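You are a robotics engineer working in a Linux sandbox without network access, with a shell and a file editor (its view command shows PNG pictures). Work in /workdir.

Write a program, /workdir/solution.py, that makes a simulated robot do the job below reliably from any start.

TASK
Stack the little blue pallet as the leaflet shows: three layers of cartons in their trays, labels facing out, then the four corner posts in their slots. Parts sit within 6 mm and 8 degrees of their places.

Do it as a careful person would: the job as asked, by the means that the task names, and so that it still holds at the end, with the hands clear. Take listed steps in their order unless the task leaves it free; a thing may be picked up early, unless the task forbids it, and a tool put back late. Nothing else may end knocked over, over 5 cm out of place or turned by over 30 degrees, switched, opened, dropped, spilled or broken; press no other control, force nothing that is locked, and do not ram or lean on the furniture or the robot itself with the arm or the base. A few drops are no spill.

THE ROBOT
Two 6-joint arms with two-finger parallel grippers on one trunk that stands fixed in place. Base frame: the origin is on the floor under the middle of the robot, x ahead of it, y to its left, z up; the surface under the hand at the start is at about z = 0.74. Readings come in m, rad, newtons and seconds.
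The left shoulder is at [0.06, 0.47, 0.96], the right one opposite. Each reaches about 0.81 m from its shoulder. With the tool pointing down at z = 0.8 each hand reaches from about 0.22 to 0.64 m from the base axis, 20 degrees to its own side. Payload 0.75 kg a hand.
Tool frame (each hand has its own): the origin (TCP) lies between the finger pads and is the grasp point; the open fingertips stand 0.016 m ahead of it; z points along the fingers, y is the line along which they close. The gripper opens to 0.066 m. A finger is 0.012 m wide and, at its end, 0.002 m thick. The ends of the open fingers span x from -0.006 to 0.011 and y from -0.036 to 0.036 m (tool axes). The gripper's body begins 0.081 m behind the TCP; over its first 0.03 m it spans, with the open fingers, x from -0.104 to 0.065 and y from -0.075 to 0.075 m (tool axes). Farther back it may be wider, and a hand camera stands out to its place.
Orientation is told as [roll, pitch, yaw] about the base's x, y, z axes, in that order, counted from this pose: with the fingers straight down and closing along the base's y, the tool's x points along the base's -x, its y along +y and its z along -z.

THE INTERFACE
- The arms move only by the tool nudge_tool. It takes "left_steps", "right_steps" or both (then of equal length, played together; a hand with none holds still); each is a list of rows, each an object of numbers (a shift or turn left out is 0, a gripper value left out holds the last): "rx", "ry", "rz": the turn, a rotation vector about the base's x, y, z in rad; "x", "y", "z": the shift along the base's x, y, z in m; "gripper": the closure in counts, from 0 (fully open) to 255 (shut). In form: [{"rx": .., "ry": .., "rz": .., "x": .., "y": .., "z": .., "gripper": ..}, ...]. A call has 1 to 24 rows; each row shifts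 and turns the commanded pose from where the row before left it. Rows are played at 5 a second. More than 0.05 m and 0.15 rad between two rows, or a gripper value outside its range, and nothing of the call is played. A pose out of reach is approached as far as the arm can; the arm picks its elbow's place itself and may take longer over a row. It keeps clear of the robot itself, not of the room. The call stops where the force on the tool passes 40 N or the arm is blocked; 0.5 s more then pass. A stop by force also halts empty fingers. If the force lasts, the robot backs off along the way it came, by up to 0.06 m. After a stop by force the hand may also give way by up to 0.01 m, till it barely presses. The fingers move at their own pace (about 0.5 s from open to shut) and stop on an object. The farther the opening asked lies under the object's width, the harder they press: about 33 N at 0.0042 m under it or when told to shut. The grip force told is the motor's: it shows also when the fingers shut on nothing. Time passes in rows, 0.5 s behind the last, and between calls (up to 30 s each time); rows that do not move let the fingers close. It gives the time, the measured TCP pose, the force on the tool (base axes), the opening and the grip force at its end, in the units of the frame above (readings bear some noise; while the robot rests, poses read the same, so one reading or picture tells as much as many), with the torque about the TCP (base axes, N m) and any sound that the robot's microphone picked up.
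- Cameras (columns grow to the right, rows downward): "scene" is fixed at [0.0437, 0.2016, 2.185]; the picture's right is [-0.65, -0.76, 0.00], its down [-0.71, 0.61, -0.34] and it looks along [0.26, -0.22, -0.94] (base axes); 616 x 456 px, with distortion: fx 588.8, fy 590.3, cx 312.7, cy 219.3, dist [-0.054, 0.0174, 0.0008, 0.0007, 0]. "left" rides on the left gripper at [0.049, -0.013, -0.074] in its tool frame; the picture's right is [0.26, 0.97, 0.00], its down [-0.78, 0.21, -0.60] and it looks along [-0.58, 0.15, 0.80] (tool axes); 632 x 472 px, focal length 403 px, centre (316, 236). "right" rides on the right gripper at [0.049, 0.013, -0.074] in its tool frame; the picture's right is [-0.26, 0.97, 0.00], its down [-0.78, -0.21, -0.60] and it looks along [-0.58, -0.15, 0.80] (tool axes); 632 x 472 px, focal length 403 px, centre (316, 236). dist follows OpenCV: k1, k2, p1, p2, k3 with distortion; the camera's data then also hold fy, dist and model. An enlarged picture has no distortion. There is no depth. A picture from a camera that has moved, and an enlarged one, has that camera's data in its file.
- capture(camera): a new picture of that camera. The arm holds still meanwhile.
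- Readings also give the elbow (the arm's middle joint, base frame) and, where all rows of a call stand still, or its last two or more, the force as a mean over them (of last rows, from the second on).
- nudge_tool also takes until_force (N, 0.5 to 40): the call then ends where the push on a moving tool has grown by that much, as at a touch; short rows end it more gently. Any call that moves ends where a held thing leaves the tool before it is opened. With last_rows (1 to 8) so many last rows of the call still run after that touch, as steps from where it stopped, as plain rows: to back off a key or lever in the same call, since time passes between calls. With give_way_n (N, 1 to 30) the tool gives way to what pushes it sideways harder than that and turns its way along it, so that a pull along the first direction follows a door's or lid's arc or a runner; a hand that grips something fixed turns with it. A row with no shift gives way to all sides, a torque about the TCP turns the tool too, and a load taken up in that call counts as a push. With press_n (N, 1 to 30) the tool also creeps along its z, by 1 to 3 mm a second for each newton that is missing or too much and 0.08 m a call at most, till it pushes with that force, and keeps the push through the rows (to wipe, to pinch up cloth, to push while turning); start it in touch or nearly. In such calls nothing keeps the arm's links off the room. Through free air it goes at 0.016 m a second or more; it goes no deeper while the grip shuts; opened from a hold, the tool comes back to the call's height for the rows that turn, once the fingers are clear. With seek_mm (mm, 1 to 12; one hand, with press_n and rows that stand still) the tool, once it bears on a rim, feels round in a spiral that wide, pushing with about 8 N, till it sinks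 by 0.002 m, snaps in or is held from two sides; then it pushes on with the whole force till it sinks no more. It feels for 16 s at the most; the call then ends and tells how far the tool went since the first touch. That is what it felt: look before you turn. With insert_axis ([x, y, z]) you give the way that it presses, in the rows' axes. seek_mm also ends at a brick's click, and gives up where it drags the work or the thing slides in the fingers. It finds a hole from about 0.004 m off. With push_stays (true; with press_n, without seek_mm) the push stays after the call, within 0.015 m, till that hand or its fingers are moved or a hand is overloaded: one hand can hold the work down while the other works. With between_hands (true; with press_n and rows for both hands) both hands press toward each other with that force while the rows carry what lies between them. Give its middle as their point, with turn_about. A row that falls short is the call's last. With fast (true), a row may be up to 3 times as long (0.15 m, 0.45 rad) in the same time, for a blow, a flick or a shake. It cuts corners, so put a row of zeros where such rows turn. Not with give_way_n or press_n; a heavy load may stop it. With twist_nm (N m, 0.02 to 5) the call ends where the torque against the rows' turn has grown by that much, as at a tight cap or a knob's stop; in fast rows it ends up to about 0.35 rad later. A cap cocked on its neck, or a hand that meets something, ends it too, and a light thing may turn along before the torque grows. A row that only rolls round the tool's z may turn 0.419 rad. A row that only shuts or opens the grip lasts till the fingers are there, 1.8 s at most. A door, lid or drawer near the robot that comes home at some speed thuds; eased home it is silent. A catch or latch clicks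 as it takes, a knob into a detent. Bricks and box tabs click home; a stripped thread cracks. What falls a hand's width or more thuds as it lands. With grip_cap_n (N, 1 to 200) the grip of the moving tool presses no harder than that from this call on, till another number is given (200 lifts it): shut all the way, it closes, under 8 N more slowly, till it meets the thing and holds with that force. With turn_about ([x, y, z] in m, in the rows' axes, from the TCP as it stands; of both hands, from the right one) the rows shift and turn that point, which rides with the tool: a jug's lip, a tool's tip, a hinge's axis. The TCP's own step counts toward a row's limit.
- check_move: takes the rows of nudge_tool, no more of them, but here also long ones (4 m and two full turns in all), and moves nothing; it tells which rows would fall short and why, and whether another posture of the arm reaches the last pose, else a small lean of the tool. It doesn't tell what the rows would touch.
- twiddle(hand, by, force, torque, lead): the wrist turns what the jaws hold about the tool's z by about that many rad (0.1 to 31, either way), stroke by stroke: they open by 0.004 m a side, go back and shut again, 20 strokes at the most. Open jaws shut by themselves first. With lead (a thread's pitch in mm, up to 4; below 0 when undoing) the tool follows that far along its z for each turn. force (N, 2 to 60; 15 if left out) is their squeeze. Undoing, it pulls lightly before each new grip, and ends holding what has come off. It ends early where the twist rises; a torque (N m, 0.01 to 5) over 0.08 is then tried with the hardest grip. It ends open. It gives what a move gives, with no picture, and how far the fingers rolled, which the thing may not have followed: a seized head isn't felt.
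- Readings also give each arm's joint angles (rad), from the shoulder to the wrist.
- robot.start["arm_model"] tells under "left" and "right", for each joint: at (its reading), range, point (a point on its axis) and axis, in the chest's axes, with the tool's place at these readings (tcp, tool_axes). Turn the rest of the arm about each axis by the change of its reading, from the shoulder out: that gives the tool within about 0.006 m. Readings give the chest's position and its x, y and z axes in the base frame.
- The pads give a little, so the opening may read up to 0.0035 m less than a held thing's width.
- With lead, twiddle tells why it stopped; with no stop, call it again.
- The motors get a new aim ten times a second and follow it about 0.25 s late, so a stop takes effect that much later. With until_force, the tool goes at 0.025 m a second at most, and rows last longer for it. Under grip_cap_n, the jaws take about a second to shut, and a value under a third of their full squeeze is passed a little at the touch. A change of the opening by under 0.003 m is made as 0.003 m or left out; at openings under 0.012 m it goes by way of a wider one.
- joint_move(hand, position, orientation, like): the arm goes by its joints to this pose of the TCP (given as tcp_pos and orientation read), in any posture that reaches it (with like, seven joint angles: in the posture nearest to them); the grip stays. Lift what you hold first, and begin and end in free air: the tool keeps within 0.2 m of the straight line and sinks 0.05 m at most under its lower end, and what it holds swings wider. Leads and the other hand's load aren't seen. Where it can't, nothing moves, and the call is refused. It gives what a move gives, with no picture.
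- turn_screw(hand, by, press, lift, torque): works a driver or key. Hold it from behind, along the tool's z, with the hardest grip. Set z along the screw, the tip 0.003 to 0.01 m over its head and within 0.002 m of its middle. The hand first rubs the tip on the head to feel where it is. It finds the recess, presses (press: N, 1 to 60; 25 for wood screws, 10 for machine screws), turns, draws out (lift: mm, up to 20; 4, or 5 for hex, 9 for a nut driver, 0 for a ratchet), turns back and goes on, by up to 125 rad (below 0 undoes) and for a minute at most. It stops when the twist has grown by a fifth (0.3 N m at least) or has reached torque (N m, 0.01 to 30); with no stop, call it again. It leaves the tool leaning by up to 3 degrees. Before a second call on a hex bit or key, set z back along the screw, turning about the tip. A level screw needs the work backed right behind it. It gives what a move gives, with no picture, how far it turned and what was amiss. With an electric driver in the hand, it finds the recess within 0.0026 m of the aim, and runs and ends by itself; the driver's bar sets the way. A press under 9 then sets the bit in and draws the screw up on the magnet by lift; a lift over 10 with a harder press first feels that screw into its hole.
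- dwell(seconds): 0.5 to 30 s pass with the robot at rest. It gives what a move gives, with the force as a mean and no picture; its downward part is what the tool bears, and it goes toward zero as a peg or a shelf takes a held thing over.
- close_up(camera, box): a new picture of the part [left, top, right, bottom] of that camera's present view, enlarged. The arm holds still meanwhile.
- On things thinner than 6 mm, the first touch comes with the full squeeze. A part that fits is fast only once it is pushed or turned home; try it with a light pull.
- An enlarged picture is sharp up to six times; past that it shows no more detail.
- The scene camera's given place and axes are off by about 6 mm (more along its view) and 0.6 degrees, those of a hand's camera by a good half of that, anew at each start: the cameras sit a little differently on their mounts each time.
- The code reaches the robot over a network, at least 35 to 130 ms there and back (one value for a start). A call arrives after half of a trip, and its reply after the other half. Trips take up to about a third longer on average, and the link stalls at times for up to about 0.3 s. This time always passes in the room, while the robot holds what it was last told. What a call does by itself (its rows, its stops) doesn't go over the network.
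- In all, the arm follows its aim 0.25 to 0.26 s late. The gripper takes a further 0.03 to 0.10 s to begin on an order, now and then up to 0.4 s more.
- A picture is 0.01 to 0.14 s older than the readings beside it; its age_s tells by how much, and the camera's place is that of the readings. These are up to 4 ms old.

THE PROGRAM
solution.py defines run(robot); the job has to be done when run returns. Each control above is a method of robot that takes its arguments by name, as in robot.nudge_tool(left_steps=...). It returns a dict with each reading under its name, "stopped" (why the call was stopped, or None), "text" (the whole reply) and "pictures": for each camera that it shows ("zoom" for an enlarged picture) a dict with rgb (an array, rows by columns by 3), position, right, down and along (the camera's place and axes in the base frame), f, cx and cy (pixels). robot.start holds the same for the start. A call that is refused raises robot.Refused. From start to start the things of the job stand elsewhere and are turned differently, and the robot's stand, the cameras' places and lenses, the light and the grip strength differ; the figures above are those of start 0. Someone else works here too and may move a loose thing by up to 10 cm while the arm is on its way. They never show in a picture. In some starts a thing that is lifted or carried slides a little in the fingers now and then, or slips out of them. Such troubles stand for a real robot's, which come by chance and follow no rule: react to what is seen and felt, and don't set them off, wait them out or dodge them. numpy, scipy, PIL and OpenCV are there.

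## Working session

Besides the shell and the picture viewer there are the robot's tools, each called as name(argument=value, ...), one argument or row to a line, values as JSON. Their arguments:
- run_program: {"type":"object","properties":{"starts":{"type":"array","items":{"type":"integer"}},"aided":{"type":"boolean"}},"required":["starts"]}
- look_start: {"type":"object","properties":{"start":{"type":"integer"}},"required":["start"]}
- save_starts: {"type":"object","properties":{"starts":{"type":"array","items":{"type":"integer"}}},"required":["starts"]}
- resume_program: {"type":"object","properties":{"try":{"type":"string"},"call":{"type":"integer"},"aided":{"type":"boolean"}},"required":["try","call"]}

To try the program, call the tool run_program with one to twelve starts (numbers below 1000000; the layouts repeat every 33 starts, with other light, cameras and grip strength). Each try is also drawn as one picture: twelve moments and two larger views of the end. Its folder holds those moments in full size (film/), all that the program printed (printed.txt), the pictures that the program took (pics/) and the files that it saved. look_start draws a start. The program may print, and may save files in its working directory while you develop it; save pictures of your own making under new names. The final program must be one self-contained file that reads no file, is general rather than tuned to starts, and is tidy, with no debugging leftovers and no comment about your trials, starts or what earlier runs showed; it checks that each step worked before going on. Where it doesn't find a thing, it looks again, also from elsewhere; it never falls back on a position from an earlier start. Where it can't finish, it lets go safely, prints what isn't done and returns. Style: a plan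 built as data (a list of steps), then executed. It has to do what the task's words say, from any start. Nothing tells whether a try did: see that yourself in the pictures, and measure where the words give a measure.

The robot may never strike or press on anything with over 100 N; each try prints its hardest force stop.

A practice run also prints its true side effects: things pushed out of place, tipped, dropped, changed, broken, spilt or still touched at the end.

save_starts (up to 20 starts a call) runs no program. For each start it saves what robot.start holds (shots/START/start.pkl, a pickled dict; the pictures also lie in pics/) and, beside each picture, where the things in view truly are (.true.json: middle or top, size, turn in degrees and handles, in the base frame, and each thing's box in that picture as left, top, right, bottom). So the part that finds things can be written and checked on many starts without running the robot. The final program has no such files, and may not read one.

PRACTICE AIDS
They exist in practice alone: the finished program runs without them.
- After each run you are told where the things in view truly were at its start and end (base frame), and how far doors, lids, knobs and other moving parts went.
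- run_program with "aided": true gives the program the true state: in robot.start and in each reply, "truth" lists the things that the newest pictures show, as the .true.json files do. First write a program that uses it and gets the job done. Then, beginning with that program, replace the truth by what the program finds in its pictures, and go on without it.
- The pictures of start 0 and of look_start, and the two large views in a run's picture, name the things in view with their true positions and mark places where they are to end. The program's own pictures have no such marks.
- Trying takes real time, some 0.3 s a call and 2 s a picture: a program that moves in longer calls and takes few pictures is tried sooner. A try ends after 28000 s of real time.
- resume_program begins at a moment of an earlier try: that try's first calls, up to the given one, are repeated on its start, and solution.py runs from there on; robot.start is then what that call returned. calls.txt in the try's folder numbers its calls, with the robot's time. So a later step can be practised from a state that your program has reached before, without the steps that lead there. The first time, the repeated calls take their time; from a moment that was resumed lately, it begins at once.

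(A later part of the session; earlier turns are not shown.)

```bash
cd /workdir && cat src/03_belief.py src/04_vision.py
```

```text
# ---------------------------------------------------------------- the estimate

def doubt(across, up, tip, yaw):
    """Standard deviations of a pose, from mm and degrees."""
    return np.array([across * MM, across * MM, up * MM, tip * DEG, tip * DEG, yaw * DEG])


class Belief:
    """An iterated Kalman filter over poses, six numbers to a node."""

    def __init__(self):
        self.nodes, self.covariance = [], np.zeros((0, 0))

    def add(self, node):
        self.nodes.append(node)
        self.covariance = np.pad(self.covariance, (0, 6))
        return slice(len(self.covariance) - 6, len(self.covariance))

    def sensitivity(self, camera, body):
        """How the body seems to move, in its own axes, with each number of the estimate."""
        return adjoint(inverse(body.pose())) @ (body.jacobian() - camera.jacobian())

    def spread(self, camera, body):
        sensitivity = self.sensitivity(camera, body)
        return sensitivity @ self.covariance @ sensitivity.T

    def update(self, camera, body, seen, information, pull):
        """Takes in a body's pose in the camera frame, with the weight and pull of the edges there."""
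        total = np.zeros(len(self.covariance))
        for _ in range(3):
            sensitivity = self.sensitivity(camera, body)
            miss = twist_of(inverse(body.pose()) @ camera.pose() @ seen) + sensitivity @ total
            shared = self.covariance @ sensitivity.T
            gain = shared @ inverse(np.eye(6) + information @ sensitivity @ shared)
            step = gain @ (information @ miss + pull) - total
            total += step
            for node in self.nodes:
                node.correct(step[node.slot])
        self.covariance -= gain @ information @ shared.T
        self.covariance = (self.covariance + self.covariance.T) / 2


class Node:
    """An uncertain pose, given in the frame of its parent (None: the base frame)."""

    def __init__(self, belief, parent, local, deviation):
        self.belief, self.slot = belief, belief.add(self)
        self.attach(parent, local, deviation)

    def attach(self, parent, local, deviation):
        self.parent, self.local = parent, local
        self.belief.covariance[self.slot, :] = self.belief.covariance[:, self.slot] = 0
        self.loosen(deviation)

    def loosen(self, deviation, pivot=shift()):
        root = adjoint(pivot) * deviation
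        self.belief.covariance[self.slot, self.slot] += root @ root.T

    def pose(self):
        return self.local if self.parent is None else self.parent.pose() @ self.local

    def own_twists(self):
        return adjoint(self.pose())

    def jacobian(self):
        jacobian = np.zeros((6, len(self.belief.covariance))) if self.parent is None else self.parent.jacobian()
        jacobian[:, self.slot] = self.own_twists()
        return jacobian

    def correct(self, step):
        if step.any():
            self.local = self.local @ displace(step)


class Body(Node):
    """A part. For a carton, `label` is the evidence that its label is on the +y side rather than -y."""

    def __init__(self, belief, kind, parent, local, deviation):
        super().__init__(belief, parent, local, deviation)
        self.kind, self.label = kind, 0.0
        self.lost, self.searched, self.misses = False, False, 0

    @property
    def shape(self):
        return SHAPES[self.kind]

    def in_hand(self):
        return self.parent is not None and not isinstance(self.parent, Body)

    def centre(self):
        return carry(self.pose(), self.shape.corners()).mean(0)

    def column(self):
        """The body, the one that it rests on, and so on downward."""
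        return [self] + (self.parent.column() if isinstance(self.parent, Body) else [])

    def seat(self):
        """The pose in the frame of the lowest body of its column."""
        return inverse(self.column()[-1].pose()) @ self.pose()

    def nearest_twin(self, pose):
        """Of the poses that look like this one, that which is turned least from the body's own."""
        period = 2 * np.pi / self.shape.symmetry
        twist = heading(inverse(self.pose()) @ pose)
        return pose @ turn(Z, wrap(twist, period) - twist)


# ---------------------------------------------------------------- pictures

OPPONENT = np.array([[1 / 3, 1 / 3, 1 / 3], [2.0, -2.0, 0.0], [1.2, 1.2, -2.4]])
CHROMA = np.array([[1.0, -1.0, 0.0], [0.5, 0.5, -1.0], [1 / 3, 1 / 3, 1 / 3]])
Samples = namedtuple("Samples", "points tangents contrast strength weight length")
Match = namedtuple("Match", "pose information pull share support length surprise")


def camera_pose(picture):
    axes = np.array([picture["right"], picture["down"], picture["along"]]).T
    return compose(Rotation.from_matrix(axes).as_matrix(), picture["position"])


class View:
    """One undistorted picture, taken by a camera that is a node of the estimate."""

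    def __init__(self, picture, camera):
        self.camera, self.rgb = camera, np.asarray(picture["rgb"])
        self.focal, self.middle = picture["f"], np.array([picture["cx"], picture["cy"]]) - 0.5
        self.size = np.array(self.rgb.shape[1::-1])
        self.light = cv2.GaussianBlur((self.rgb.astype(np.float32) + 12) ** 2, (0, 0), 0.6)
        self.hidden = np.zeros(self.rgb.shape[:2], np.uint8)
        self.random = np.random.default_rng(0)
        self.tints = self.colours = None

    def project(self, points):
        local = carry(inverse(self.camera.pose()), points)
        return self.middle + self.focal * local[..., :2] / np.maximum(local[..., 2:], 1e-3), local[..., 2]

    def rays(self, pixels):
        return np.c_[(pixels - self.middle) / self.focal, np.ones(len(pixels))] @ self.camera.pose()[:3, :3].T

    def lookup(self, image, pixels):
        index = np.clip(np.rint(pixels), 0, self.size - 1).astype(int)
        return image[index[..., 1], index[..., 0]]

    def shows(self, pixels):
        inside = ((pixels > 3) & (pixels < self.size - 4)).all(-1)
        return inside & (self.lookup(self.hidden, pixels) == 0)

    def frames(self, body):
        pixels, depth = self.project(carry(body.pose(), OUTLINES[body.kind]))
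        return np.mean(self.shows(pixels) & (depth > 0)) > 0.1

    def in_sight(self, points, scene):
        pixels, depth = self.project(points)
        met = cast(self.camera.pose()[:3, 3], self.rays(pixels), scene)[0]
        return self.shows(pixels) & (met > depth - 3 * MM)

    def hide_hull(self, points, margin):
        pixels, depth = self.project(points)
        hull = cv2.convexHull(np.clip(pixels[depth > 0.004], -9000, 9000).astype(np.int32))
        cv2.fillConvexPoly(self.hidden, hull, 1)
        cv2.polylines(self.hidden, [hull], True, 1, 2 * margin)

    def hide_balls(self, points, radii):
        for pixel, depth, radius in zip(*self.project(points), radii):
            if depth > 0.05 and np.abs(pixel).max() < 5000:
                cv2.circle(self.hidden, (int(pixel[0]), int(pixel[1])), int(self.focal * radius / depth), 1, -1)

    # Edges

    def edge_samples(self, shape, pose, others):
        """Points on those edges of a shape that should show, with the contrast expected across them."""
        ends = self.project(carry(pose, shape.edges.reshape(-1, 3)))[0].reshape(-1, 2, 2)
        lengths = np.minimum(norm(ends[:, 1] - ends[:, 0], axis=1), 600)
        counts = (lengths / max(6.0, lengths.sum() / 600)).astype(int)
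        if counts.sum() < 8:
            return None
        edge = np.repeat(np.arange(len(counts)), counts)
        part = (np.arange(len(edge)) - (np.cumsum(counts) - counts)[edge] + 0.5) / counts[edge]
        span = shape.edges[edge, 1] - shape.edges[edge, 0]
        points, tangents = shape.edges[edge, 0] + part[:, None] * span, span / norm(span, axis=1, keepdims=True)
        pixels, normals, _, depth = self.linearise(points, tangents, pose)
        rays = self.rays(np.vstack([pixels + aside * normals for aside in (0.3, -0.3, 0.03, -0.03)]))
        met, colour = cast(self.camera.pose()[:3, 3], rays, others + [(shape, pose)])
        contrast = np.subtract(*np.split(colour @ OPPONENT.T, 4)[:2])
        strength = norm(contrast, axis=1)
        keep = (self.shows(pixels) & (depth > 0.02) & (strength > 0.15)
                & (np.abs(np.minimum(*np.split(met, 4)[2:]) - depth) < MM + 0.006 * depth))
        if keep.sum() < 8:
            return None
        bias = 0.3 ** 2 + (0.25 * MM * self.focal / depth[keep]) ** 2
        weight = 1 / (0.4 ** 2 + bias * np.bincount(edge[keep])[edge[keep]] / 2)
        return Samples(points[keep], tangents[keep], contrast[keep] / strength[keep, None], strength[keep],
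                       weight, (norm(span, axis=1) / counts[edge])[keep])

    def linearise(self, points, tangents, pose):
        """Pixels and normals of edge points, and their travel along the normal for a twist of the body."""
        relative = inverse(self.camera.pose()) @ pose
        local, along = carry(relative, points), tangents @ relative[:3, :3].T
        depth = np.maximum(local[:, 2:], 1e-3)
        slope = local[:, :2] / depth
        direction = along[:, :2] - slope * along[:, 2:]
        normals = direction[:, ::-1] * [1, -1] / (norm(direction, axis=1, keepdims=True) + 1e-9)
        push = (np.c_[normals, -(normals * slope).sum(1)] * self.focal / depth) @ relative[:3, :3]
        return self.middle + self.focal * slope, normals, np.c_[push, np.cross(points, push)], local[:, 2]

    def gradients(self, samples, pixels, normals, reach, step):
        """The expected kind of contrast at offsets from -reach to reach across each edge point."""
        offsets = np.arange(-reach - 1, reach + 1.01, step)
        line = pixels[:, None] + offsets[None, :, None] * normals[:, None]
        light = 0
        for aside in (-1.5, 0, 1.5):
            at = (line + aside * normals[:, None, ::-1] * [-1, 1]).astype(np.float32)
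            light = light + cv2.remap(self.light, at, None, cv2.INTER_LINEAR, borderMode=cv2.BORDER_REPLICATE)
        light = light / light.mean(1, keepdims=True) if step < 1 else np.log(light)
        gap = round(2 / step)
        return np.einsum("ntc,nc->nt", light[:, gap:] - light[:, :-gap], samples.contrast @ OPPONENT) / 2

    def search(self, samples, pose, spread, reach):
        """The twist within a spread that lays most edge points on edges, by the cross-entropy method."""
        pixels, normals, travel, _ = self.linearise(samples.points, samples.tangents, pose)
        slope = self.gradients(samples, pixels, normals, reach, 1)
        score = np.clip(slope / (np.abs(slope) + 0.15 * samples.strength[:, None] + 0.03), 0, 1).astype(np.float32)
        slack = 1 + 2 * (reach // 25)
        score = cv2.GaussianBlur(cv2.dilate(score, np.ones((1, slack))), (0, 1), 0.6 + reach / 30)
        score *= (np.sqrt(samples.weight) / np.sqrt(samples.weight).sum())[:, None]
        best, root, prior, rows = np.zeros(6), np.linalg.cholesky(spread) * 1.2, inverse(spread), np.arange(len(score))
        for _ in range(5):
            twists = best + np.vstack([np.zeros(6), self.random.standard_normal((60 * reach + 200, 6)) @ root.T])
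            columns = np.clip(np.rint(twists @ travel.T).astype(int) + reach, 0, 2 * reach)
            merit = 80 * score[rows, columns].sum(1) - 0.5 * (twists @ prior * twists).sum(1)
            elite = twists[np.argsort(-merit)[:25]]
            best, root = elite[0], np.linalg.cholesky(0.7 * np.cov(elite.T) + 1e-4 * spread)
        return best

    def match(self, shape, expected, spread, others, guess=None, max_reach=60):
        """Fits a shape near its expected pose or, within the same spread, near a rough guess."""
        pose, scope = expected, spread
        if guess is not None:
            sight = carry(inverse(guess), self.camera.pose()[None, :3, 3])[0]
            weight = np.diag([1, 1, 1, 0, 0, (5 * MM / (6 * DEG)) ** 2]) / (5 * MM) ** 2
            weight[:3, :3] -= np.outer(sight, sight) / (norm(sight) * 5 * MM) ** 2
            scope = inverse(inverse(spread) + weight)
            away = twist_of(inverse(guess) @ expected)
            pose = guess @ displace(away - scope @ weight @ away)
        for _ in range(3):
            samples = self.edge_samples(shape, pose, others)
            if samples is None:
                return None
            travel = self.linearise(samples.points, samples.tangents, pose)[2]
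            reach = int(3 * np.sqrt(np.percentile((travel @ scope * travel).sum(1), 90)))
            if reach > 1.5 * max_reach:
                return None
            if reach <= 3:
                break
            pose = pose @ displace(self.search(samples, pose, scope, min(reach, max_reach)))
            scope = inverse(inverse(scope) + travel.T @ travel / len(travel) / (reach / 14) ** 2)
        return self.refine(shape, pose, expected, inverse(spread), samples, others)

    def refine(self, shape, pose, expected, prior, samples, others):
        for reach in (4, 3, 2.5):
            if reach == 3:
                samples = self.edge_samples(shape, pose, others) or samples
            pixels, normals, travel, depth = self.linearise(samples.points, samples.tangents, pose)
            slope = self.gradients(samples, pixels, normals, reach, 0.5)
            peak, rows = np.clip(slope.argmax(1), 1, slope.shape[1] - 2), np.arange(len(slope))
            before, top, after = (slope[rows, peak + k] for k in (-1, 0, 1))
            fraction = np.clip(0.5 * (before - after) / np.minimum(before - 2 * top + after, -1e-6), -1, 1)
            offset = (peak + fraction) / 2 - reach
            found = (top > 0.04 + 0.05 * samples.strength) & (np.abs(offset) < reach - 0.5)
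            slack = np.hypot(0.6, 0.25 * MM * self.focal / depth)
            away, step = twist_of(inverse(expected) @ pose), np.zeros(6)
            for _ in range(5):
                weighted = travel.T * (found * samples.weight / (1 + ((offset - travel @ step) / slack) ** 2))
                step = np.linalg.solve(weighted @ travel + prior, weighted @ offset - prior @ away)
            pose = pose @ displace(step)
        rest = offset - travel @ step
        agree = found & (np.abs(rest) < 2 * slack)
        floor = np.diag(doubt(1, 1, 1, 1) ** -2)
        held, possible = ((travel.T * samples.weight * chosen) @ travel + floor for chosen in (agree, 1))
        share = (np.sqrt(samples.weight) * agree).sum() / np.sqrt(samples.weight).sum()
        return Match(pose, weighted @ travel, weighted @ rest, share, eigh(held, possible, eigvals_only=True)[0],
                     samples.length.sum(), (away + step) @ prior @ (away + step))

    # Colours

    def mat_tint(self):
        """The commonest colour where the mat should be, as red-green, yellow-blue and brightness."""
        pixels = self.project(grid(np.arange(0.28, 0.7, 0.006), np.arange(-0.55, 0.55, 0.006), (TABLE,)))[0]
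        light = self.lookup(self.light, pixels[self.shows(pixels)])
        tints = np.log(light[light.max(1) > 60 ** 2]) / 2 @ CHROMA.T
        tints = tints[np.abs(tints[:, 1] - np.median(tints[:, 1])) < 0.15]
        return np.median(tints[tints[:, 0] < np.percentile(tints[:, 0], 10) + 0.08], axis=0)

    def classify(self, mat):
        self.tints = np.log(self.light) / 2 @ CHROMA.T - mat
        red, yellow, bright = np.moveaxis(self.tints, -1, 0)
        glare = self.rgb.min(2) > 225
        card = (yellow > 0.23) & (red > 0.15) & ~glare
        lemon = yellow - red / 2 > 0.41
        self.colours = {"white": glare | (red > 0.1) & (np.abs(yellow - 0.02) < 0.2) & (bright > -0.45),
                        "card": card, "brown": card & ~lemon, "yellow": card & lemon,
                        "blue": (yellow < -0.28) & (red < 0.1),
                        "mat": (np.abs(red) < 0.07) & (np.abs(yellow) < 0.15) & ~glare}

    def vacancy(self, shape, pose, others):
        """The share of a shape's image that shows the bare mat instead."""
        corners = np.clip(self.project(carry(pose, shape.corners()))[0], 0, self.size)
        pixels = grid(*np.linspace(corners.min(0), corners.max(0), 18).T)
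        eye, rays = self.camera.pose()[:3, 3], self.rays(pixels)
        own = self.shows(pixels) & (cast(eye, rays, [(shape, pose)])[0] < cast(eye, rays, others)[0])
        return np.count_nonzero(self.lookup(self.colours["mat"], pixels[own])) / (own.sum() + 20)

    def probe_scores(self, probes, poses):
        shares, seen = [], 0
        for colour, present, points in probes:
            pixels = self.project(carry(poses, points))[0]
            shown = self.shows(pixels)
            hits = shown & (self.lookup(self.colours[colour], pixels) == present)
            shares.append((hits.sum(1) + 0.3) / (shown.sum(1) + 0.5))
            seen = seen + shown.mean(1) / len(probes)
        return np.where(seen > 0.6, 0.7 * np.mean(shares, 0) + 0.3 * np.min(shares, 0), 0)

    def detect(self, kind, area=MAT, least=0.68):
        """Rough poses of everything on the table that has the colours of this kind, best first."""
        shape = SHAPES[kind]
        pitch = 4 * MM if kind in CARTONS else 6 * MM
        places = grid(*(np.arange(low, high, pitch) for low, high in area), (TABLE,))
        colour, _, points = shape.probes[0]
        hub = np.array([0, 0, points[:, Z].mean()])
        crowd = cv2.blur(self.colours[colour].astype(np.float32), (9, 9))
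        ring = hub + carry(turn(Z, np.arange(4) * QUARTER), (points.mean(0) - hub)[None])[:, 0] * (kind == "pallet")
        pixels = self.project(places[:, None] + ring)[0]
        places = places[(self.shows(pixels) & (self.lookup(crowd, pixels) > 0.2)).sum(1) >= 2]
        yaws = np.arange(-21, 22, 3) if kind == "leaflet" else np.arange(0, 360 / shape.symmetry, 7.5)
        found = []
        for yaw in yaws * DEG:
            poses = upright(places[:, X], places[:, Y], yaw)
            poses = poses[self.probe_scores(shape.probes[:1] + shape.probes[-1:], poses) > 0.3]
            found += [pair for pair in zip(self.probe_scores(shape.probes, poses), poses) if pair[0] > least]
        chosen = []
        for _, pose in sorted(found, key=lambda pair: -pair[0]):
            if all(apart(pose, other) > 0.04 for other in chosen):
                chosen.append(pose)
        return chosen

    def label_evidence(self, pose, scene):
        """Positive if the label shows on the +y side of a carton or is missing from its -y side."""
        eye = carry(inverse(pose), self.camera.pose()[None, :3, 3])[0] - [0, 0, 20 * MM]
        side = np.sign(eye[Y])
        facing = (abs(eye[Y]) - 22 * MM) / norm(eye)
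        height = facing * 24 * MM * self.focal / norm(eye)
        if facing < 0.2 or height < 5:
            return 0.0
        yellows = []
        for along in (np.linspace(-15, 15, 7), (-35, -31, -27, 27, 31, 35)):
            points = carry(pose, grid(along, (22 * side,), (13, 18, 23, 28)) * MM)
            points = points[self.in_sight(points, scene)]
            if len(points) < 9:
                return 0.0
            yellows.append(np.median(self.lookup(self.tints[..., 1], self.project(points)[0])))
        middle, flank = yellows
        if flank < 0.25 or 0.55 < middle / flank < 0.8:
            return 0.0
        return side * min(height / 10, 2.0) * (1 if middle / flank < 0.8 else -1)
```

```bash
cd /workdir && cat src/05_arm.py src/06_cell.py
```

```text
# ---------------------------------------------------------------- moving a soft arm

SAG = np.array([[0, -0.2, -0.5, 0, -0.1, 0], [0, -0.11, 0, 0, 0, 0]]) * DEG
FRICTION = np.array([[0.13, 0.35, 0.42, 0.13, 0.12, 0.14], [0, 0.06, 0, 0, 0, 0]]) * DEG
ROW_SHIFT, ROW_TURN, CALL_ROWS = 0.049, 0.148, 24
BRISK, CAREFUL, GENTLE = 0.044, 0.018, 0.007
PARKED = np.array([-0.68, -0.27, 1.81, 0, 1.61, 0])
DRAWN_IN = np.array([0.7, -1.0, 2.4, 0, 1.4, 0])
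RISES = np.array([[0, -1, 0, 0, 0.8, 0], [0, -1, 0, 0, 0, 0], [0, -1, 0.8, 0, 0.2, 0]])


class Arm(Node):
    """An arm: its node holds the offsets between the joints' readings and their true angles.

    Its parent is the true place of the shoulder; the camera's mount and what it holds are its children.
    """

    def __init__(self, belief, robot, hand):
        self.robot, self.hand, self.offsets = robot, hand, np.zeros(6)
        shoulder = Node(belief, None, SHOULDERS[hand], doubt(5, 3, 0.35, 0.2))
        super().__init__(belief, shoulder, None, np.full(6, 2.2 * DEG))
        self.mount = Node(belief, self, camera_mount(hand), doubt(4, 4, 0.4, 0.4))
        self.camera = Node(belief, self.mount, shift(), doubt(0.15, 0.15, 0.03, 0.03))
        self.read(robot.start)
        self.aim, self.adrift = tool_pose(hand, self.reading), True
        self.extra_lag = np.zeros((2, 6))
        self.held, self.mat_tint = None, None

    def joints(self):
        return self.reading + self.offsets

    def frames(self, joints):
        return link_frames(self.hand, joints, self.parent.local)

    def pose(self):
        return self.frames(self.joints())[-1]

    def own_twists(self):
        return np.array([adjoint(frame)[:, 3 + axis] * (HANDS[self.hand] if axis == Z else 1)
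                         for frame, (axis, _) in zip(self.frames(self.joints()), JOINTS)]).T

    def correct(self, step):
        self.offsets = self.offsets + step

    def solve(self, tools, reach=REACH):
        """True joint angles for tool poses, and which of the poses can be reached."""
        joints, span = solve_joints(self.hand, SHOULDERS[self.hand] @ inverse(self.parent.local) @ tools)
        return joints, (span < reach) & ((joints > JOINT_LOW) & (joints < JOINT_HIGH)).all(-1)

    def reach(self, *tools):
        """True joint angles for the first of some tool poses that is within reach."""
        joints, reached = self.solve(np.array(tools), FULL_STRETCH)
        if not reached.any():
            raise Setback(f"a pose is out of the {self.hand} arm's reach")
        return joints[reached.argmax()]

    def balls(self, joints, opening, load=None):
        """Centres and radii of balls that cover the arm and a load, given as points in the tool frame."""
        frames = self.frames(joints)
        points = np.vstack([*finger_points(opening)] + ([] if load is None else [load]))
        hand = np.vstack([np.c_[points, np.zeros(len(points))], hand_balls(self.hand)])
        link = grid((0,), (0,), np.linspace(0, 0.3, 7))
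        centres = [carry(frames[-1], hand[:, :3]), carry(frames[1], link), carry(frames[2], link)]
        return np.concatenate(centres, -2), np.r_[hand[:, 3], np.full(2 * len(link), 0.042)]

    def load(self):
        return None if self.held is None else carry(self.held.local, OUTLINES[self.held.kind])

    def read(self, reply):
        rotation = Rotation.from_euler("xyz", reply[self.hand + "_orientation"]).as_matrix()
        self.reading = solve_joints(self.hand, compose(rotation, reply[self.hand + "_tcp_pos"]) @ DOWN)[0]
        self.opening = reply[self.hand + "_finger_gap"]

    def lag(self, reading, direction):
        """How far the motors' aim must lead the joints, for directions of travel from -1 to 1."""
        frames, shoulder = link_frames(self.hand, reading), SHOULDERS[self.hand]
        torque = 8 * apart(frames[2], shoulder) + 12 * apart(frames[3], shoulder)
        terms = np.stack([np.ones_like(torque), torque], -1)
        learned = (self.extra_lag[0] * (1 - direction) + self.extra_lag[1] * (1 + direction)) / 2
        return terms @ SAG + terms @ FRICTION * direction + learned

    def play(self, aims, opening=None):
        rows = []
        for aim in aims:
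            move = aim[:3, 3] - self.aim[:3, 3]
            spin = Rotation.from_matrix(aim[:3, :3] @ self.aim[:3, :3].T).as_rotvec()
            parts = int(max(norm(move) / ROW_SHIFT, norm(spin) / ROW_TURN)) + 1
            values = np.round(np.r_[move, spin] / parts, 9).tolist()
            rows += [dict(zip(("x", "y", "z", "rx", "ry", "rz"), values)) for _ in range(parts)]
            self.aim = aim
        if opening is not None:
            rows = rows or [{}]
            rows[0]["gripper"] = 255 if opening == 0 else float(np.clip((66.2 - opening / MM) / 0.26, 0, 255))
        calls = -(-len(rows) // CALL_ROWS)
        for part in np.array_split(np.array(rows), calls):
            reply = self.robot.nudge_tool(**{self.hand + "_steps": list(part)})
            self.read(reply)
            if reply["stopped"]:
                self.aim, self.adrift = tool_pose(self.hand, self.reading), True
                raise Setback(f"the {self.hand} arm was stopped: {reply['stopped']}")

    def grip(self, opening):
        self.play([], opening)

    def follow(self, waypoints, pace=BRISK, opening=None, free=True):
        """Goes through true joint angles, leading each joint by its lag, and relaxes at the end."""
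        if self.adrift:
            self.anchor()
        corners = np.vstack([self.reading, np.reshape(waypoints, (-1, 6)) - self.offsets])
        fine = np.vstack([np.linspace(a, b, 8, endpoint=False) for a, b in zip(corners, corners[1:])] + [corners[-1]])
        tools = tool_pose(self.hand, fine)
        turns = Rotation.from_matrix(tools[1:, :3, :3] @ tools[:-1, :3, :3].transpose(0, 2, 1)).magnitude()
        effort = np.maximum(norm(np.diff(tools[:, :3, 3], axis=0), axis=1), turns * ROW_SHIFT / ROW_TURN) / pace
        progress = np.r_[0, np.cumsum(effort + 1e-9)]
        speeds = [0.6] + [1] * int(np.ceil(progress[-1] - 1.3)) + [0.5, 0.2] if progress[-1] > 0.5 else [1]
        marks = np.cumsum(speeds) / np.sum(speeds) * progress[-1]
        path = np.array([np.interp(marks, progress, joint) for joint in fine.T]).T
        directions = [np.zeros(6)]
        for move in np.diff(np.vstack([self.reading, path]), axis=0):
            directions.append(np.clip(directions[-1] + move / (0.08 * DEG), -1, 1))
        last = directions[-1]
        path, directions = np.vstack([path, path[-1], path[-1]]), np.array(directions[1:] + [last, 0 * last])
        self.play(tool_pose(self.hand, path + self.lag(path, directions)), opening)
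        self.adrift |= free and norm((tools[-1] - tool_pose(self.hand, self.reading))[:3, 3]) > 0.012
        if free and not self.adrift:
            short = np.clip(path[-1] - self.reading, -0.7 * DEG, 0.7 * DEG)
            self.extra_lag = np.clip(self.extra_lag + 0.3 * short * [last < -0.99, last > 0.99], -2 * DEG, 2 * DEG)

    def anchor(self):
        """Makes the commanded pose known again, without moving the arm."""
        reading = self.reading + self.lag(self.reading, 0)
        self.aim = tool_pose(self.hand, reading)
        angles = Rotation.from_matrix((self.aim @ DOWN)[:3, :3]).as_euler("xyz")
        try:
            self.read(self.robot.joint_move(hand=self.hand, position=self.aim[:3, 3].tolist(),
                                            orientation=angles.tolist(), like=np.insert(reading, 2, 0).tolist()))
            self.adrift = False
        except self.robot.Refused:
            self.aim = tool_pose(self.hand, self.reading)

    def glide(self, tools, pace=CAREFUL, opening=None, free=True):
        """Goes in straight lines through tool poses."""
        corners = [self.pose(), *np.reshape(tools, (-1, 4, 4))]
        for tool in corners[1:]:
            self.reach(tool)
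        line = np.concatenate([between(a, b, 3) for a, b in zip(corners, corners[1:])])
        self.follow(self.solve(line)[0], pace, opening, free)

    def rise(self, height):
        """Goes straight up or, at full stretch, up about the shoulder."""
        joints, reached = self.solve(shift(z=height) @ self.pose(), FULL_STRETCH)
        self.follow(joints if reached else self.joints() + RISES[0] * height / 0.5, CAREFUL)

    def miss(self, tool, points):
        return norm(carry(self.pose(), points) - carry(tool, points), axis=1).max()

    def settle(self, tool, tolerance, points=FINGERTIP[None], tries=4):
        """Corrects the pose until points of the tool frame are within a tolerance of their places."""
        for _ in range(tries):
            if self.miss(tool, points) < tolerance:
                break
            self.glide(tool)
        return self.miss(tool, points)

    def photograph(self, box=None):
        if box is None:
            picture = self.robot.capture(camera=self.hand)["pictures"][self.hand]
        else:
            picture = self.robot.close_up(camera=self.hand, box=box)["pictures"]["zoom"]
        rotation = (camera_pose(picture) @ inverse(camera_mount(self.hand)))[:3, :3]
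        self.reading = solve_joints(self.hand, compose(rotation, tool_pose(self.hand, self.reading)[:3, 3]))[0]
        self.loosen(np.full(6, 0.02 * DEG))
        self.camera.attach(self.mount, shift(), doubt(0.15, 0.15, 0.03, 0.03))
        view = View(picture, self.camera)
        for finger in finger_points(self.opening):
            view.hide_hull(carry(self.pose(), finger), 10)
        self.mat_tint = view.mat_tint() if self.mat_tint is None else self.mat_tint
        view.classify(self.mat_tint)
        return view


# ---------------------------------------------------------------- the cell: what is where, and how to get there

ON_TABLE = doubt(2, 0.3, 0.15, 2)
ANYWHERE = doubt(60, 0.3, 0.15, 20)
DISTURBED = doubt(4, 0.3, 0.3, 4)
LABEL_SURE = 1.0


def post_seat(corner, inset, floor):
    return turn(Z, corner * QUARTER) @ shift(inset * MM, inset * MM, floor * MM)


def around(body, radius=0.14):
    return [(middle - radius, middle + radius) for middle in body.centre()[:2]]


def slanted_sides(arm, pose):
    """Directions from which an arm can see a thing across its corners, the easiest first."""
    toward = (SHOULDERS[arm.hand] - pose)[:3, 3]
    bearing = np.arctan2(toward[Y], toward[X])
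    bearing -= wrap(bearing - heading(pose) - QUARTER / 2, QUARTER)
    return [(turn(Z, bearing + quarters * QUARTER) @ turn(Y, slant))[:3, Z]
            for quarters, slant in ((0, 0.6), (1, 0.55), (-1, 0.55), (0, 0.2))]


class Cell:
    """The arms, the cameras and the parts, with the means to look at them and travel among them."""

    def __init__(self, robot):
        self.robot, self.belief = robot, Belief()
        self.arms = {hand: Arm(self.belief, robot, hand) for hand in HANDS}
        self.scene_picture, self.mat_tint = robot.start["pictures"]["scene"], None
        self.overhead = Node(self.belief, None, camera_pose(self.scene_picture), doubt(7, 14, 0.7, 0.7))
        self.bodies = [Body(self.belief, kind, None, shift(), ANYWHERE)
                       for kind, count in INVENTORY.items() for _ in range(count)]
        for body in self.bodies:
            body.lost = True
        self.pallet, self.leaflet, self.rack = self.bodies[:3]
        self.bodies += [Body(self.belief, "post", self.rack, post_seat(corner, 41, RACK_FLOOR), doubt(1.2, 0.5, 1, 4))
                        for corner in range(4)]

    def present(self, without=()):
        return [body for body in self.bodies if body not in without and not any(b.lost for b in body.column())]

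    def missing(self):
        return [body for body in self.bodies if body.lost]

    def load(self):
        """What is on the pallet, from the top down."""
        load = [body for body in self.present([self.pallet]) if self.pallet in body.column()]
        return sorted(load, key=lambda body: -body.pose()[Z, 3])

    def bears(self, body):
        return any(other.parent is body for other in self.bodies)

    def top_layer(self):
        """The uppermost tray and its cartons."""
        trays = [body for body in self.load() if body.kind == "tray"][:1]
        return trays + [body for body in self.load() if body.parent in trays]

    def buried(self, body):
        """Whether a body lies under a tray, where it moves only with the pallet."""
        return body.kind != "post" and body in self.load() and body not in self.top_layer()

    def lose(self, body):
        body.attach(None, flattened(body.pose()), ANYWHERE)
        body.lost = True

    def scene(self, without=()):
        return [(body.shape, body.pose()) for body in self.present(without)]

    def obstacles(self, without=(), extra=()):
        """What the arms must keep clear of. What is lost from sight may still be where it last was."""
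        bodies = [body for body in self.bodies if body not in without and not body.in_hand()]
        return Obstacles([(body.shape, body.pose()) for body in bodies] + list(extra))

    # Seeing

    def match(self, view, body, guess=None, max_reach=60):
        spread = self.belief.spread(view.camera, body) + np.diag(doubt(0.2, 0.2, 0.15, 0.15) ** 2)
        return view.match(body.shape, body.pose(), spread, self.scene([body]), guess, max_reach)

    def accept(self, view, body, match):
        seen = inverse(view.camera.pose()) @ match.pose
        if match.surprise > 30:
            body.loosen(np.abs(twist_of(inverse(body.pose()) @ match.pose)) * [1, 1, 0.3, 0.3, 0.3, 1])
        temper = inverse(np.eye(6) + match.information @ np.diag(doubt(0.12, 0.15, 0.12, 0.08) ** 2))
        self.belief.update(view.camera, body, seen, temper @ match.information, temper @ match.pull)
        body.lost, body.misses = False, 0

    def vacancy(self, view, body, pose):
        return view.vacancy(body.shape, pose, self.scene([body]))

    def measure(self, view, body, guess=None, max_reach=60, least_share=0.55, least_length=0.04):
        """Corrects the estimate by one body; False if it is plainly not there, None if that can't be told."""
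        match = self.match(view, body, guess, max_reach)
        if match is None or match.surprise > 12 and self.buried(body):
            return None
        if self.vacancy(view, body, match.pose) > 0.15:
            return False
        pinned = match.support > 0.2 or body.in_hand() and body.kind != "post"
        if match.share > least_share and match.length > least_length and pinned:
            self.accept(view, body, match)
            return True
        return False if match.length > 0.1 and match.share < 0.45 else None

    def guesses(self, view, kind, area, ignored=(), least=0.68):
        """Rough poses of things of a kind on the table that no known body accounts for."""
        scene = self.scene(ignored)
        others, top = Obstacles(scene, furniture=False), SHAPES[kind].probes[0][2]
        return [guess for guess in view.detect(kind, area, least)
                if others.clearance(carry(guess, grid((0,), (0,), (0.003,)))) > 0.012
                and view.in_sight(np.vstack([carry(guess @ turn(Z, yaw), top) for yaw in (0, np.pi)]), scene).mean() > 0.3]

    def reconsider(self, view, body, **demands):
        """Tries whether a body has been pushed a little. The estimate changes only if the picture bears it out."""
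        covariance = self.belief.covariance.copy()
        for depth, part in enumerate(body.column()):
            if part is body or not self.buried(part):
                part.loosen(DISTURBED * 0.6 ** depth)
        if self.measure(view, body, max_reach=90, **demands):
            return True
        self.belief.covariance = covariance
        return False

    def confirm(self, view, body):
        """Measures a body that matters now, allowing for a poorly known camera or a small push."""
        if self.measure(view, body, max_reach=90):
            return True
        if body.parent is None and body.shape.probes:
            guesses = self.guesses(view, body.kind, around(body, 0.07), [body], 0.5)
            if guesses and self.measure(view, body, body.nearest_twin(guesses[0])):
                return True
        return self.reconsider(view, body)

    def review(self, view):
        """Measures what shows of the pallet and its load, allowing for a push; returns the parts found."""
        found = []
        for body in filter(view.frames, [self.pallet, *self.load()]):
            outcome = self.measure(view, body, max_reach=50)
            if outcome is False and (body is self.pallet or not self.bears(body) and not self.buried(body)):
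                outcome = self.reconsider(view, body, least_share=0.72, least_length=0.1)
            found += [body] * bool(outcome)
        return found

    def study(self, view, done=()):
        """Measures everything else that the picture shows, and reads the labels in it."""
        eye, measured = view.camera.pose()[:3, 3], list(done)
        for body in sorted(self.present(done), key=lambda b: (b is not self.pallet, norm(b.centre() - eye))):
            if view.frames(body) and not body.in_hand():
                outcome = self.measure(view, body, max_reach=16)
                measured += [body] * bool(outcome)
                if outcome is False and body.parent is None:
                    body.misses += body.kind in ("tray", *CARTONS)
                    if body.misses > 1 or self.vacancy(view, body, body.pose()) > 0.25:
                        self.lose(body)
        for body in measured:
            if body.kind in CARTONS:
                body.label += view.label_evidence(body.pose(), self.scene())
        self.discover(view)

    def discover(self, view):
        """Looks for whatever is lost."""
        for kind in INVENTORY:
            lost = [body for body in self.missing() if body.kind == kind]
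            least = 0.5 if kind == "pallet" and self.bears(self.pallet) else 0.68
            for guess in self.guesses(view, kind, MAT, least=least) if lost else []:
                body = min(lost, key=lambda b: apart(b.pose(), guess), default=None)
                if body is not None and self.adopt(view, body, guess):
                    lost.remove(body)

    def adopt(self, view, body, guess):
        """Tries a rough pose for a lost body and keeps it if the edges agree."""
        last, best = body.pose(), None
        quarters = (0, 1) if body is self.pallet and not self.bears(body) else (0,)
        guesses = [body.nearest_twin(guess) @ turn(Z, k * QUARTER) for k in quarters]
        body.lost = False
        for guess in guesses:
            body.attach(None, guess, ANYWHERE)
            match = self.match(view, body, guess, 90)
            if match and match.support > 0.2 and match.length > 0.04 and match.share > (best.share if best else 0.62):
                best = match
        body.attach(None, last if best is None else flattened(best.pose), ANYWHERE)
        if best is None:
            body.lost = True
        else:
            self.accept(view, body, best)
            body.label = view.label_evidence(body.pose(), self.scene()) if body.kind in CARTONS else 0.0
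        return not body.lost

    def overhead_view(self, area):
        whole = View(self.scene_picture, self.overhead)
        pixels = whole.project(grid(*area, (TABLE, TABLE + 0.1)))[0]
        box = np.r_[np.clip(pixels.min(0), 0, whole.size - 40), np.clip(pixels.max(0), 40, whole.size)]
        view = View(self.robot.close_up(camera="scene", box=box.astype(int).tolist())["pictures"]["zoom"], self.overhead)
        for arm in self.arms.values():
            centres, radii = arm.balls(arm.joints(), arm.opening)
            view.hide_balls(centres, radii + 0.018)
        self.mat_tint = view.mat_tint() if self.mat_tint is None else self.mat_tint
        view.classify(self.mat_tint)
        return view

    def look(self, arm, body=None):
        """Takes a picture with a hand's camera; tells whether a body is where it was thought to be."""
        view = arm.photograph()
        found = body is not None and self.confirm(view, body)
        self.study(view, [body] * found)
        return found

    # Travelling

    def clearance(self, arm, joints, obstacles):
        return obstacles.clearance(*arm.balls(joints, arm.opening, arm.load()))

    def route(self, arm, goal):
        """The lowest way, straight in the joints but for a rise at either end, that keeps clear of everything."""
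        obstacles, start = self.obstacles(), arm.joints()
        wanted = min(0.025, 0.8 * self.clearance(arm, np.array([start, goal]), obstacles).min())
        ends = []
        for end in (start, goal):
            ends.append([(0, end, 1.0)])
            for lift, (k, rise) in itertools.product((0.1, 0.2, 0.35, 0.55), enumerate(RISES)):
                via = np.clip(end + lift * rise, JOINT_LOW, JOINT_HIGH)
                room = self.clearance(arm, np.linspace(end, via, 7), obstacles).min()
                ends[-1] += [(lift + 0.15 * k, via, room - wanted)] * int(room > wanted)
        best = -np.inf, None
        for first, last in sorted(itertools.product(*ends), key=lambda pair: pair[0][0] + pair[1][0])[:120]:
            room = self.clearance(arm, np.linspace(first[1], last[1], 30), obstacles)
            margin = min(room.min() - wanted, room[4:-4].min() - min(0.025, 2 * wanted))
            best = max(best, (margin, [first[1], last[1], goal]), key=lambda pair: pair[0])
            if margin >= 0:
                break
        if best[0] + wanted < min(0.002, wanted - 0.002):
            raise Setback(f"the {arm.hand} arm finds no clear way")
        return best[1]

    def disengage(self, arm):
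        """Edges away from whatever the hand or its load is close to."""
        obstacles = self.obstacles()
        if self.clearance(arm, arm.joints(), obstacles) < 0.007:
            steps = grid((0, -1, 1), (0, -1, 1), (1, 0))
            steps = 0.035 * steps[steps.any(1)] / norm(steps[steps.any(1)], axis=1, keepdims=True)
            lines = shift(*steps.T[..., None] * np.linspace(0.1, 1, 7)) @ arm.pose()
            joints, reached = arm.solve(lines, FULL_STRETCH)
            room = np.minimum(self.clearance(arm, joints, obstacles), 0.012)
            merit = np.where(reached.all(1), room.mean(1) + 2 * room.min(1) + 0.05 * steps[:, Z], -np.inf)
            if reached.all(1).any():
                arm.follow(joints[merit.argmax()], CAREFUL)

    def travel(self, arm, goal, opening=None):
        for other in self.arms.values():
            if other is not arm:
                self.park(other)
        for _ in range(2):
            self.disengage(arm)
            arm.follow(self.route(arm, goal), BRISK, opening)
            if not arm.adrift:
                break

    def park(self, arm, posture=PARKED):
        if np.abs(arm.joints() - posture).max() > 0.15:
            self.disengage(arm)
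            arm.follow(self.route(arm, posture))

    def viewpoint(self, arm, point, distance, sides, subject):
        """Joint angles from which a point shows between the fingers, if possible from one of some directions."""
        sight = np.array([-0.4, -0.11 * HANDS[arm.hand], 0.91])
        tools = np.array([fingers_at((0, 0, 0), *angles) for angles in
                          grid(np.arange(0, 360, 20), (-40, -20, 0, 20, 40), (-25, 0, 25)) * DEG])
        lines = tools[:, :3, :3] @ sight
        tools[:, :3, 3] = point - distance * lines - tools[:, :3, :3] @ arm.mount.local[:3, 3]
        joints, reached = arm.solve(tools)
        astray = np.arccos(np.clip((-lines @ np.transpose([(0, 0, 1)] if sides is None else sides)).max(1), -1, 1))
        cost = astray + 0.2 * np.abs(joints - arm.joints()).max(1) + 0.3 * np.arccos(np.clip(-tools[:, 2, 2], -1, 1))
        obstacles = self.obstacles()
        scene = self.scene([arm.held, *(body for body in self.bodies if subject in body.column())])
        for k in [k for k in np.argsort(cost) if reached[k]]:
            free = cast(point - distance * lines[k], lines[k][None], scene)[0][0] > distance - 0.045
            if free and self.clearance(arm, joints[k], obstacles) > 0.035:
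                return joints[k]
        return None

    def face(self, arm, point, distance, sides=None, subject=None):
        """Brings a hand's camera to look at a point, which may lie within a subject; tells whether there was a way."""
        for stretch in (1, 1.3, 1.7, 2.2):
            joints = self.viewpoint(arm, point, distance * stretch, sides, subject)
            if joints is not None:
                self.travel(arm, joints, None if arm.held else WIDE_OPEN)
                return True
        return False

    def inspect(self, arm, body, distance=0.24, sides=None):
        return self.face(arm, body.centre(), distance, sides, body.column()[-1]) and self.look(arm, body)

    def nearer_arm(self, body):
        return self.arms["left" if body.centre()[Y] > 0 else "right"]

    # Taking stock

    def glance(self):
        self.study(self.overhead_view(((0.22, 1.0), (-0.66, 0.66))))

    def survey_from_above(self):
        for posture in (PARKED, DRAWN_IN):
            for arm in self.arms.values():
                self.park(arm, posture)
            self.glance()
            for middle in (0, -0.38, 0.38):
                self.study(self.overhead_view(((0.24, 0.84), (middle - 0.3, middle + 0.3))))
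            if not self.missing():
                break

    def sweep(self):
        """Looks over the whole mat with the hands' cameras for as long as something is lost."""
        for distance, y, x in grid((0.4, 0.28), (-0.08, -0.3, -0.52, 0.1, 0.3, 0.5), (0.38, 0.62)):
            arm = self.arms["left" if y > 0 else "right"]
            if self.missing() and self.face(arm, np.array([x, y, TABLE]), distance):
                self.look(arm)

    def search(self):
        """Looks for what is lost: near its last place, then from above, then all over."""
        for body in self.missing():
            arm = self.nearer_arm(body)
            if body.lost and self.face(arm, np.r_[body.centre()[:2], TABLE + 0.02], 0.33):
                self.look(arm)
        if self.missing():
            self.survey_from_above()
            self.sweep()
        for body in self.bodies:
            body.searched = body.lost

    def calibrate(self, arm):
        """Learns an arm's errors from several views of the pallet and of the larger things on its side."""
        marks = [body for body in self.present() if body.kind in ("pallet", "tray", "rack")
                 and (body is self.pallet or self.nearer_arm(body) is arm)]
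        marks.sort(key=lambda body: body is self.rack)
        if not any(self.inspect(arm, body, 0.38) for body in marks):
            return False
        for k, body in enumerate(marks + marks[:1]):
            bearing = (2.2 * k + 1.6) * HANDS[arm.hand]
            self.inspect(arm, body, 0.28, [(0.5 * np.cos(bearing), 0.5 * np.sin(bearing), 0.87)])
        return True

    def survey_stack(self, arm):
        """Looks at the stack aslant until the pallet and the top layer have been seen; what never shows is lost."""
        wanted, seen, views = [self.pallet, *self.top_layer()], [], 0
        middle = np.mean([body.centre() for body in wanted], 0) * 0.7 + self.pallet.centre() * 0.3
        for side in slanted_sides(arm, self.pallet.pose()):
            if set(wanted) - set(seen) and self.face(arm, middle, middle[Z] - TABLE + 0.23, [side], self.pallet):
                view = arm.photograph()
                found = self.review(view)
                self.study(view, found)
                seen, views = seen + found, views + 1
        gone = set(wanted) - {part for body in seen for part in body.column()} if views > 1 else ()
        for body in [body for body in gone if body.parent not in gone]:
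            self.lose(body)

    def read_label(self, carton):
        for distance, up in ((0.22, 0.7), (0.3, 0.8), (0.2, 0.55)):
            if abs(carton.label) >= LABEL_SURE or carton.lost:
                break
            across = np.sqrt(1 - up ** 2) * carton.pose()[:3, Y]
            self.inspect(self.nearer_arm(carton), carton, distance, [across + [0, 0, up], -across + [0, 0, up]])
        return abs(carton.label) >= LABEL_SURE
```

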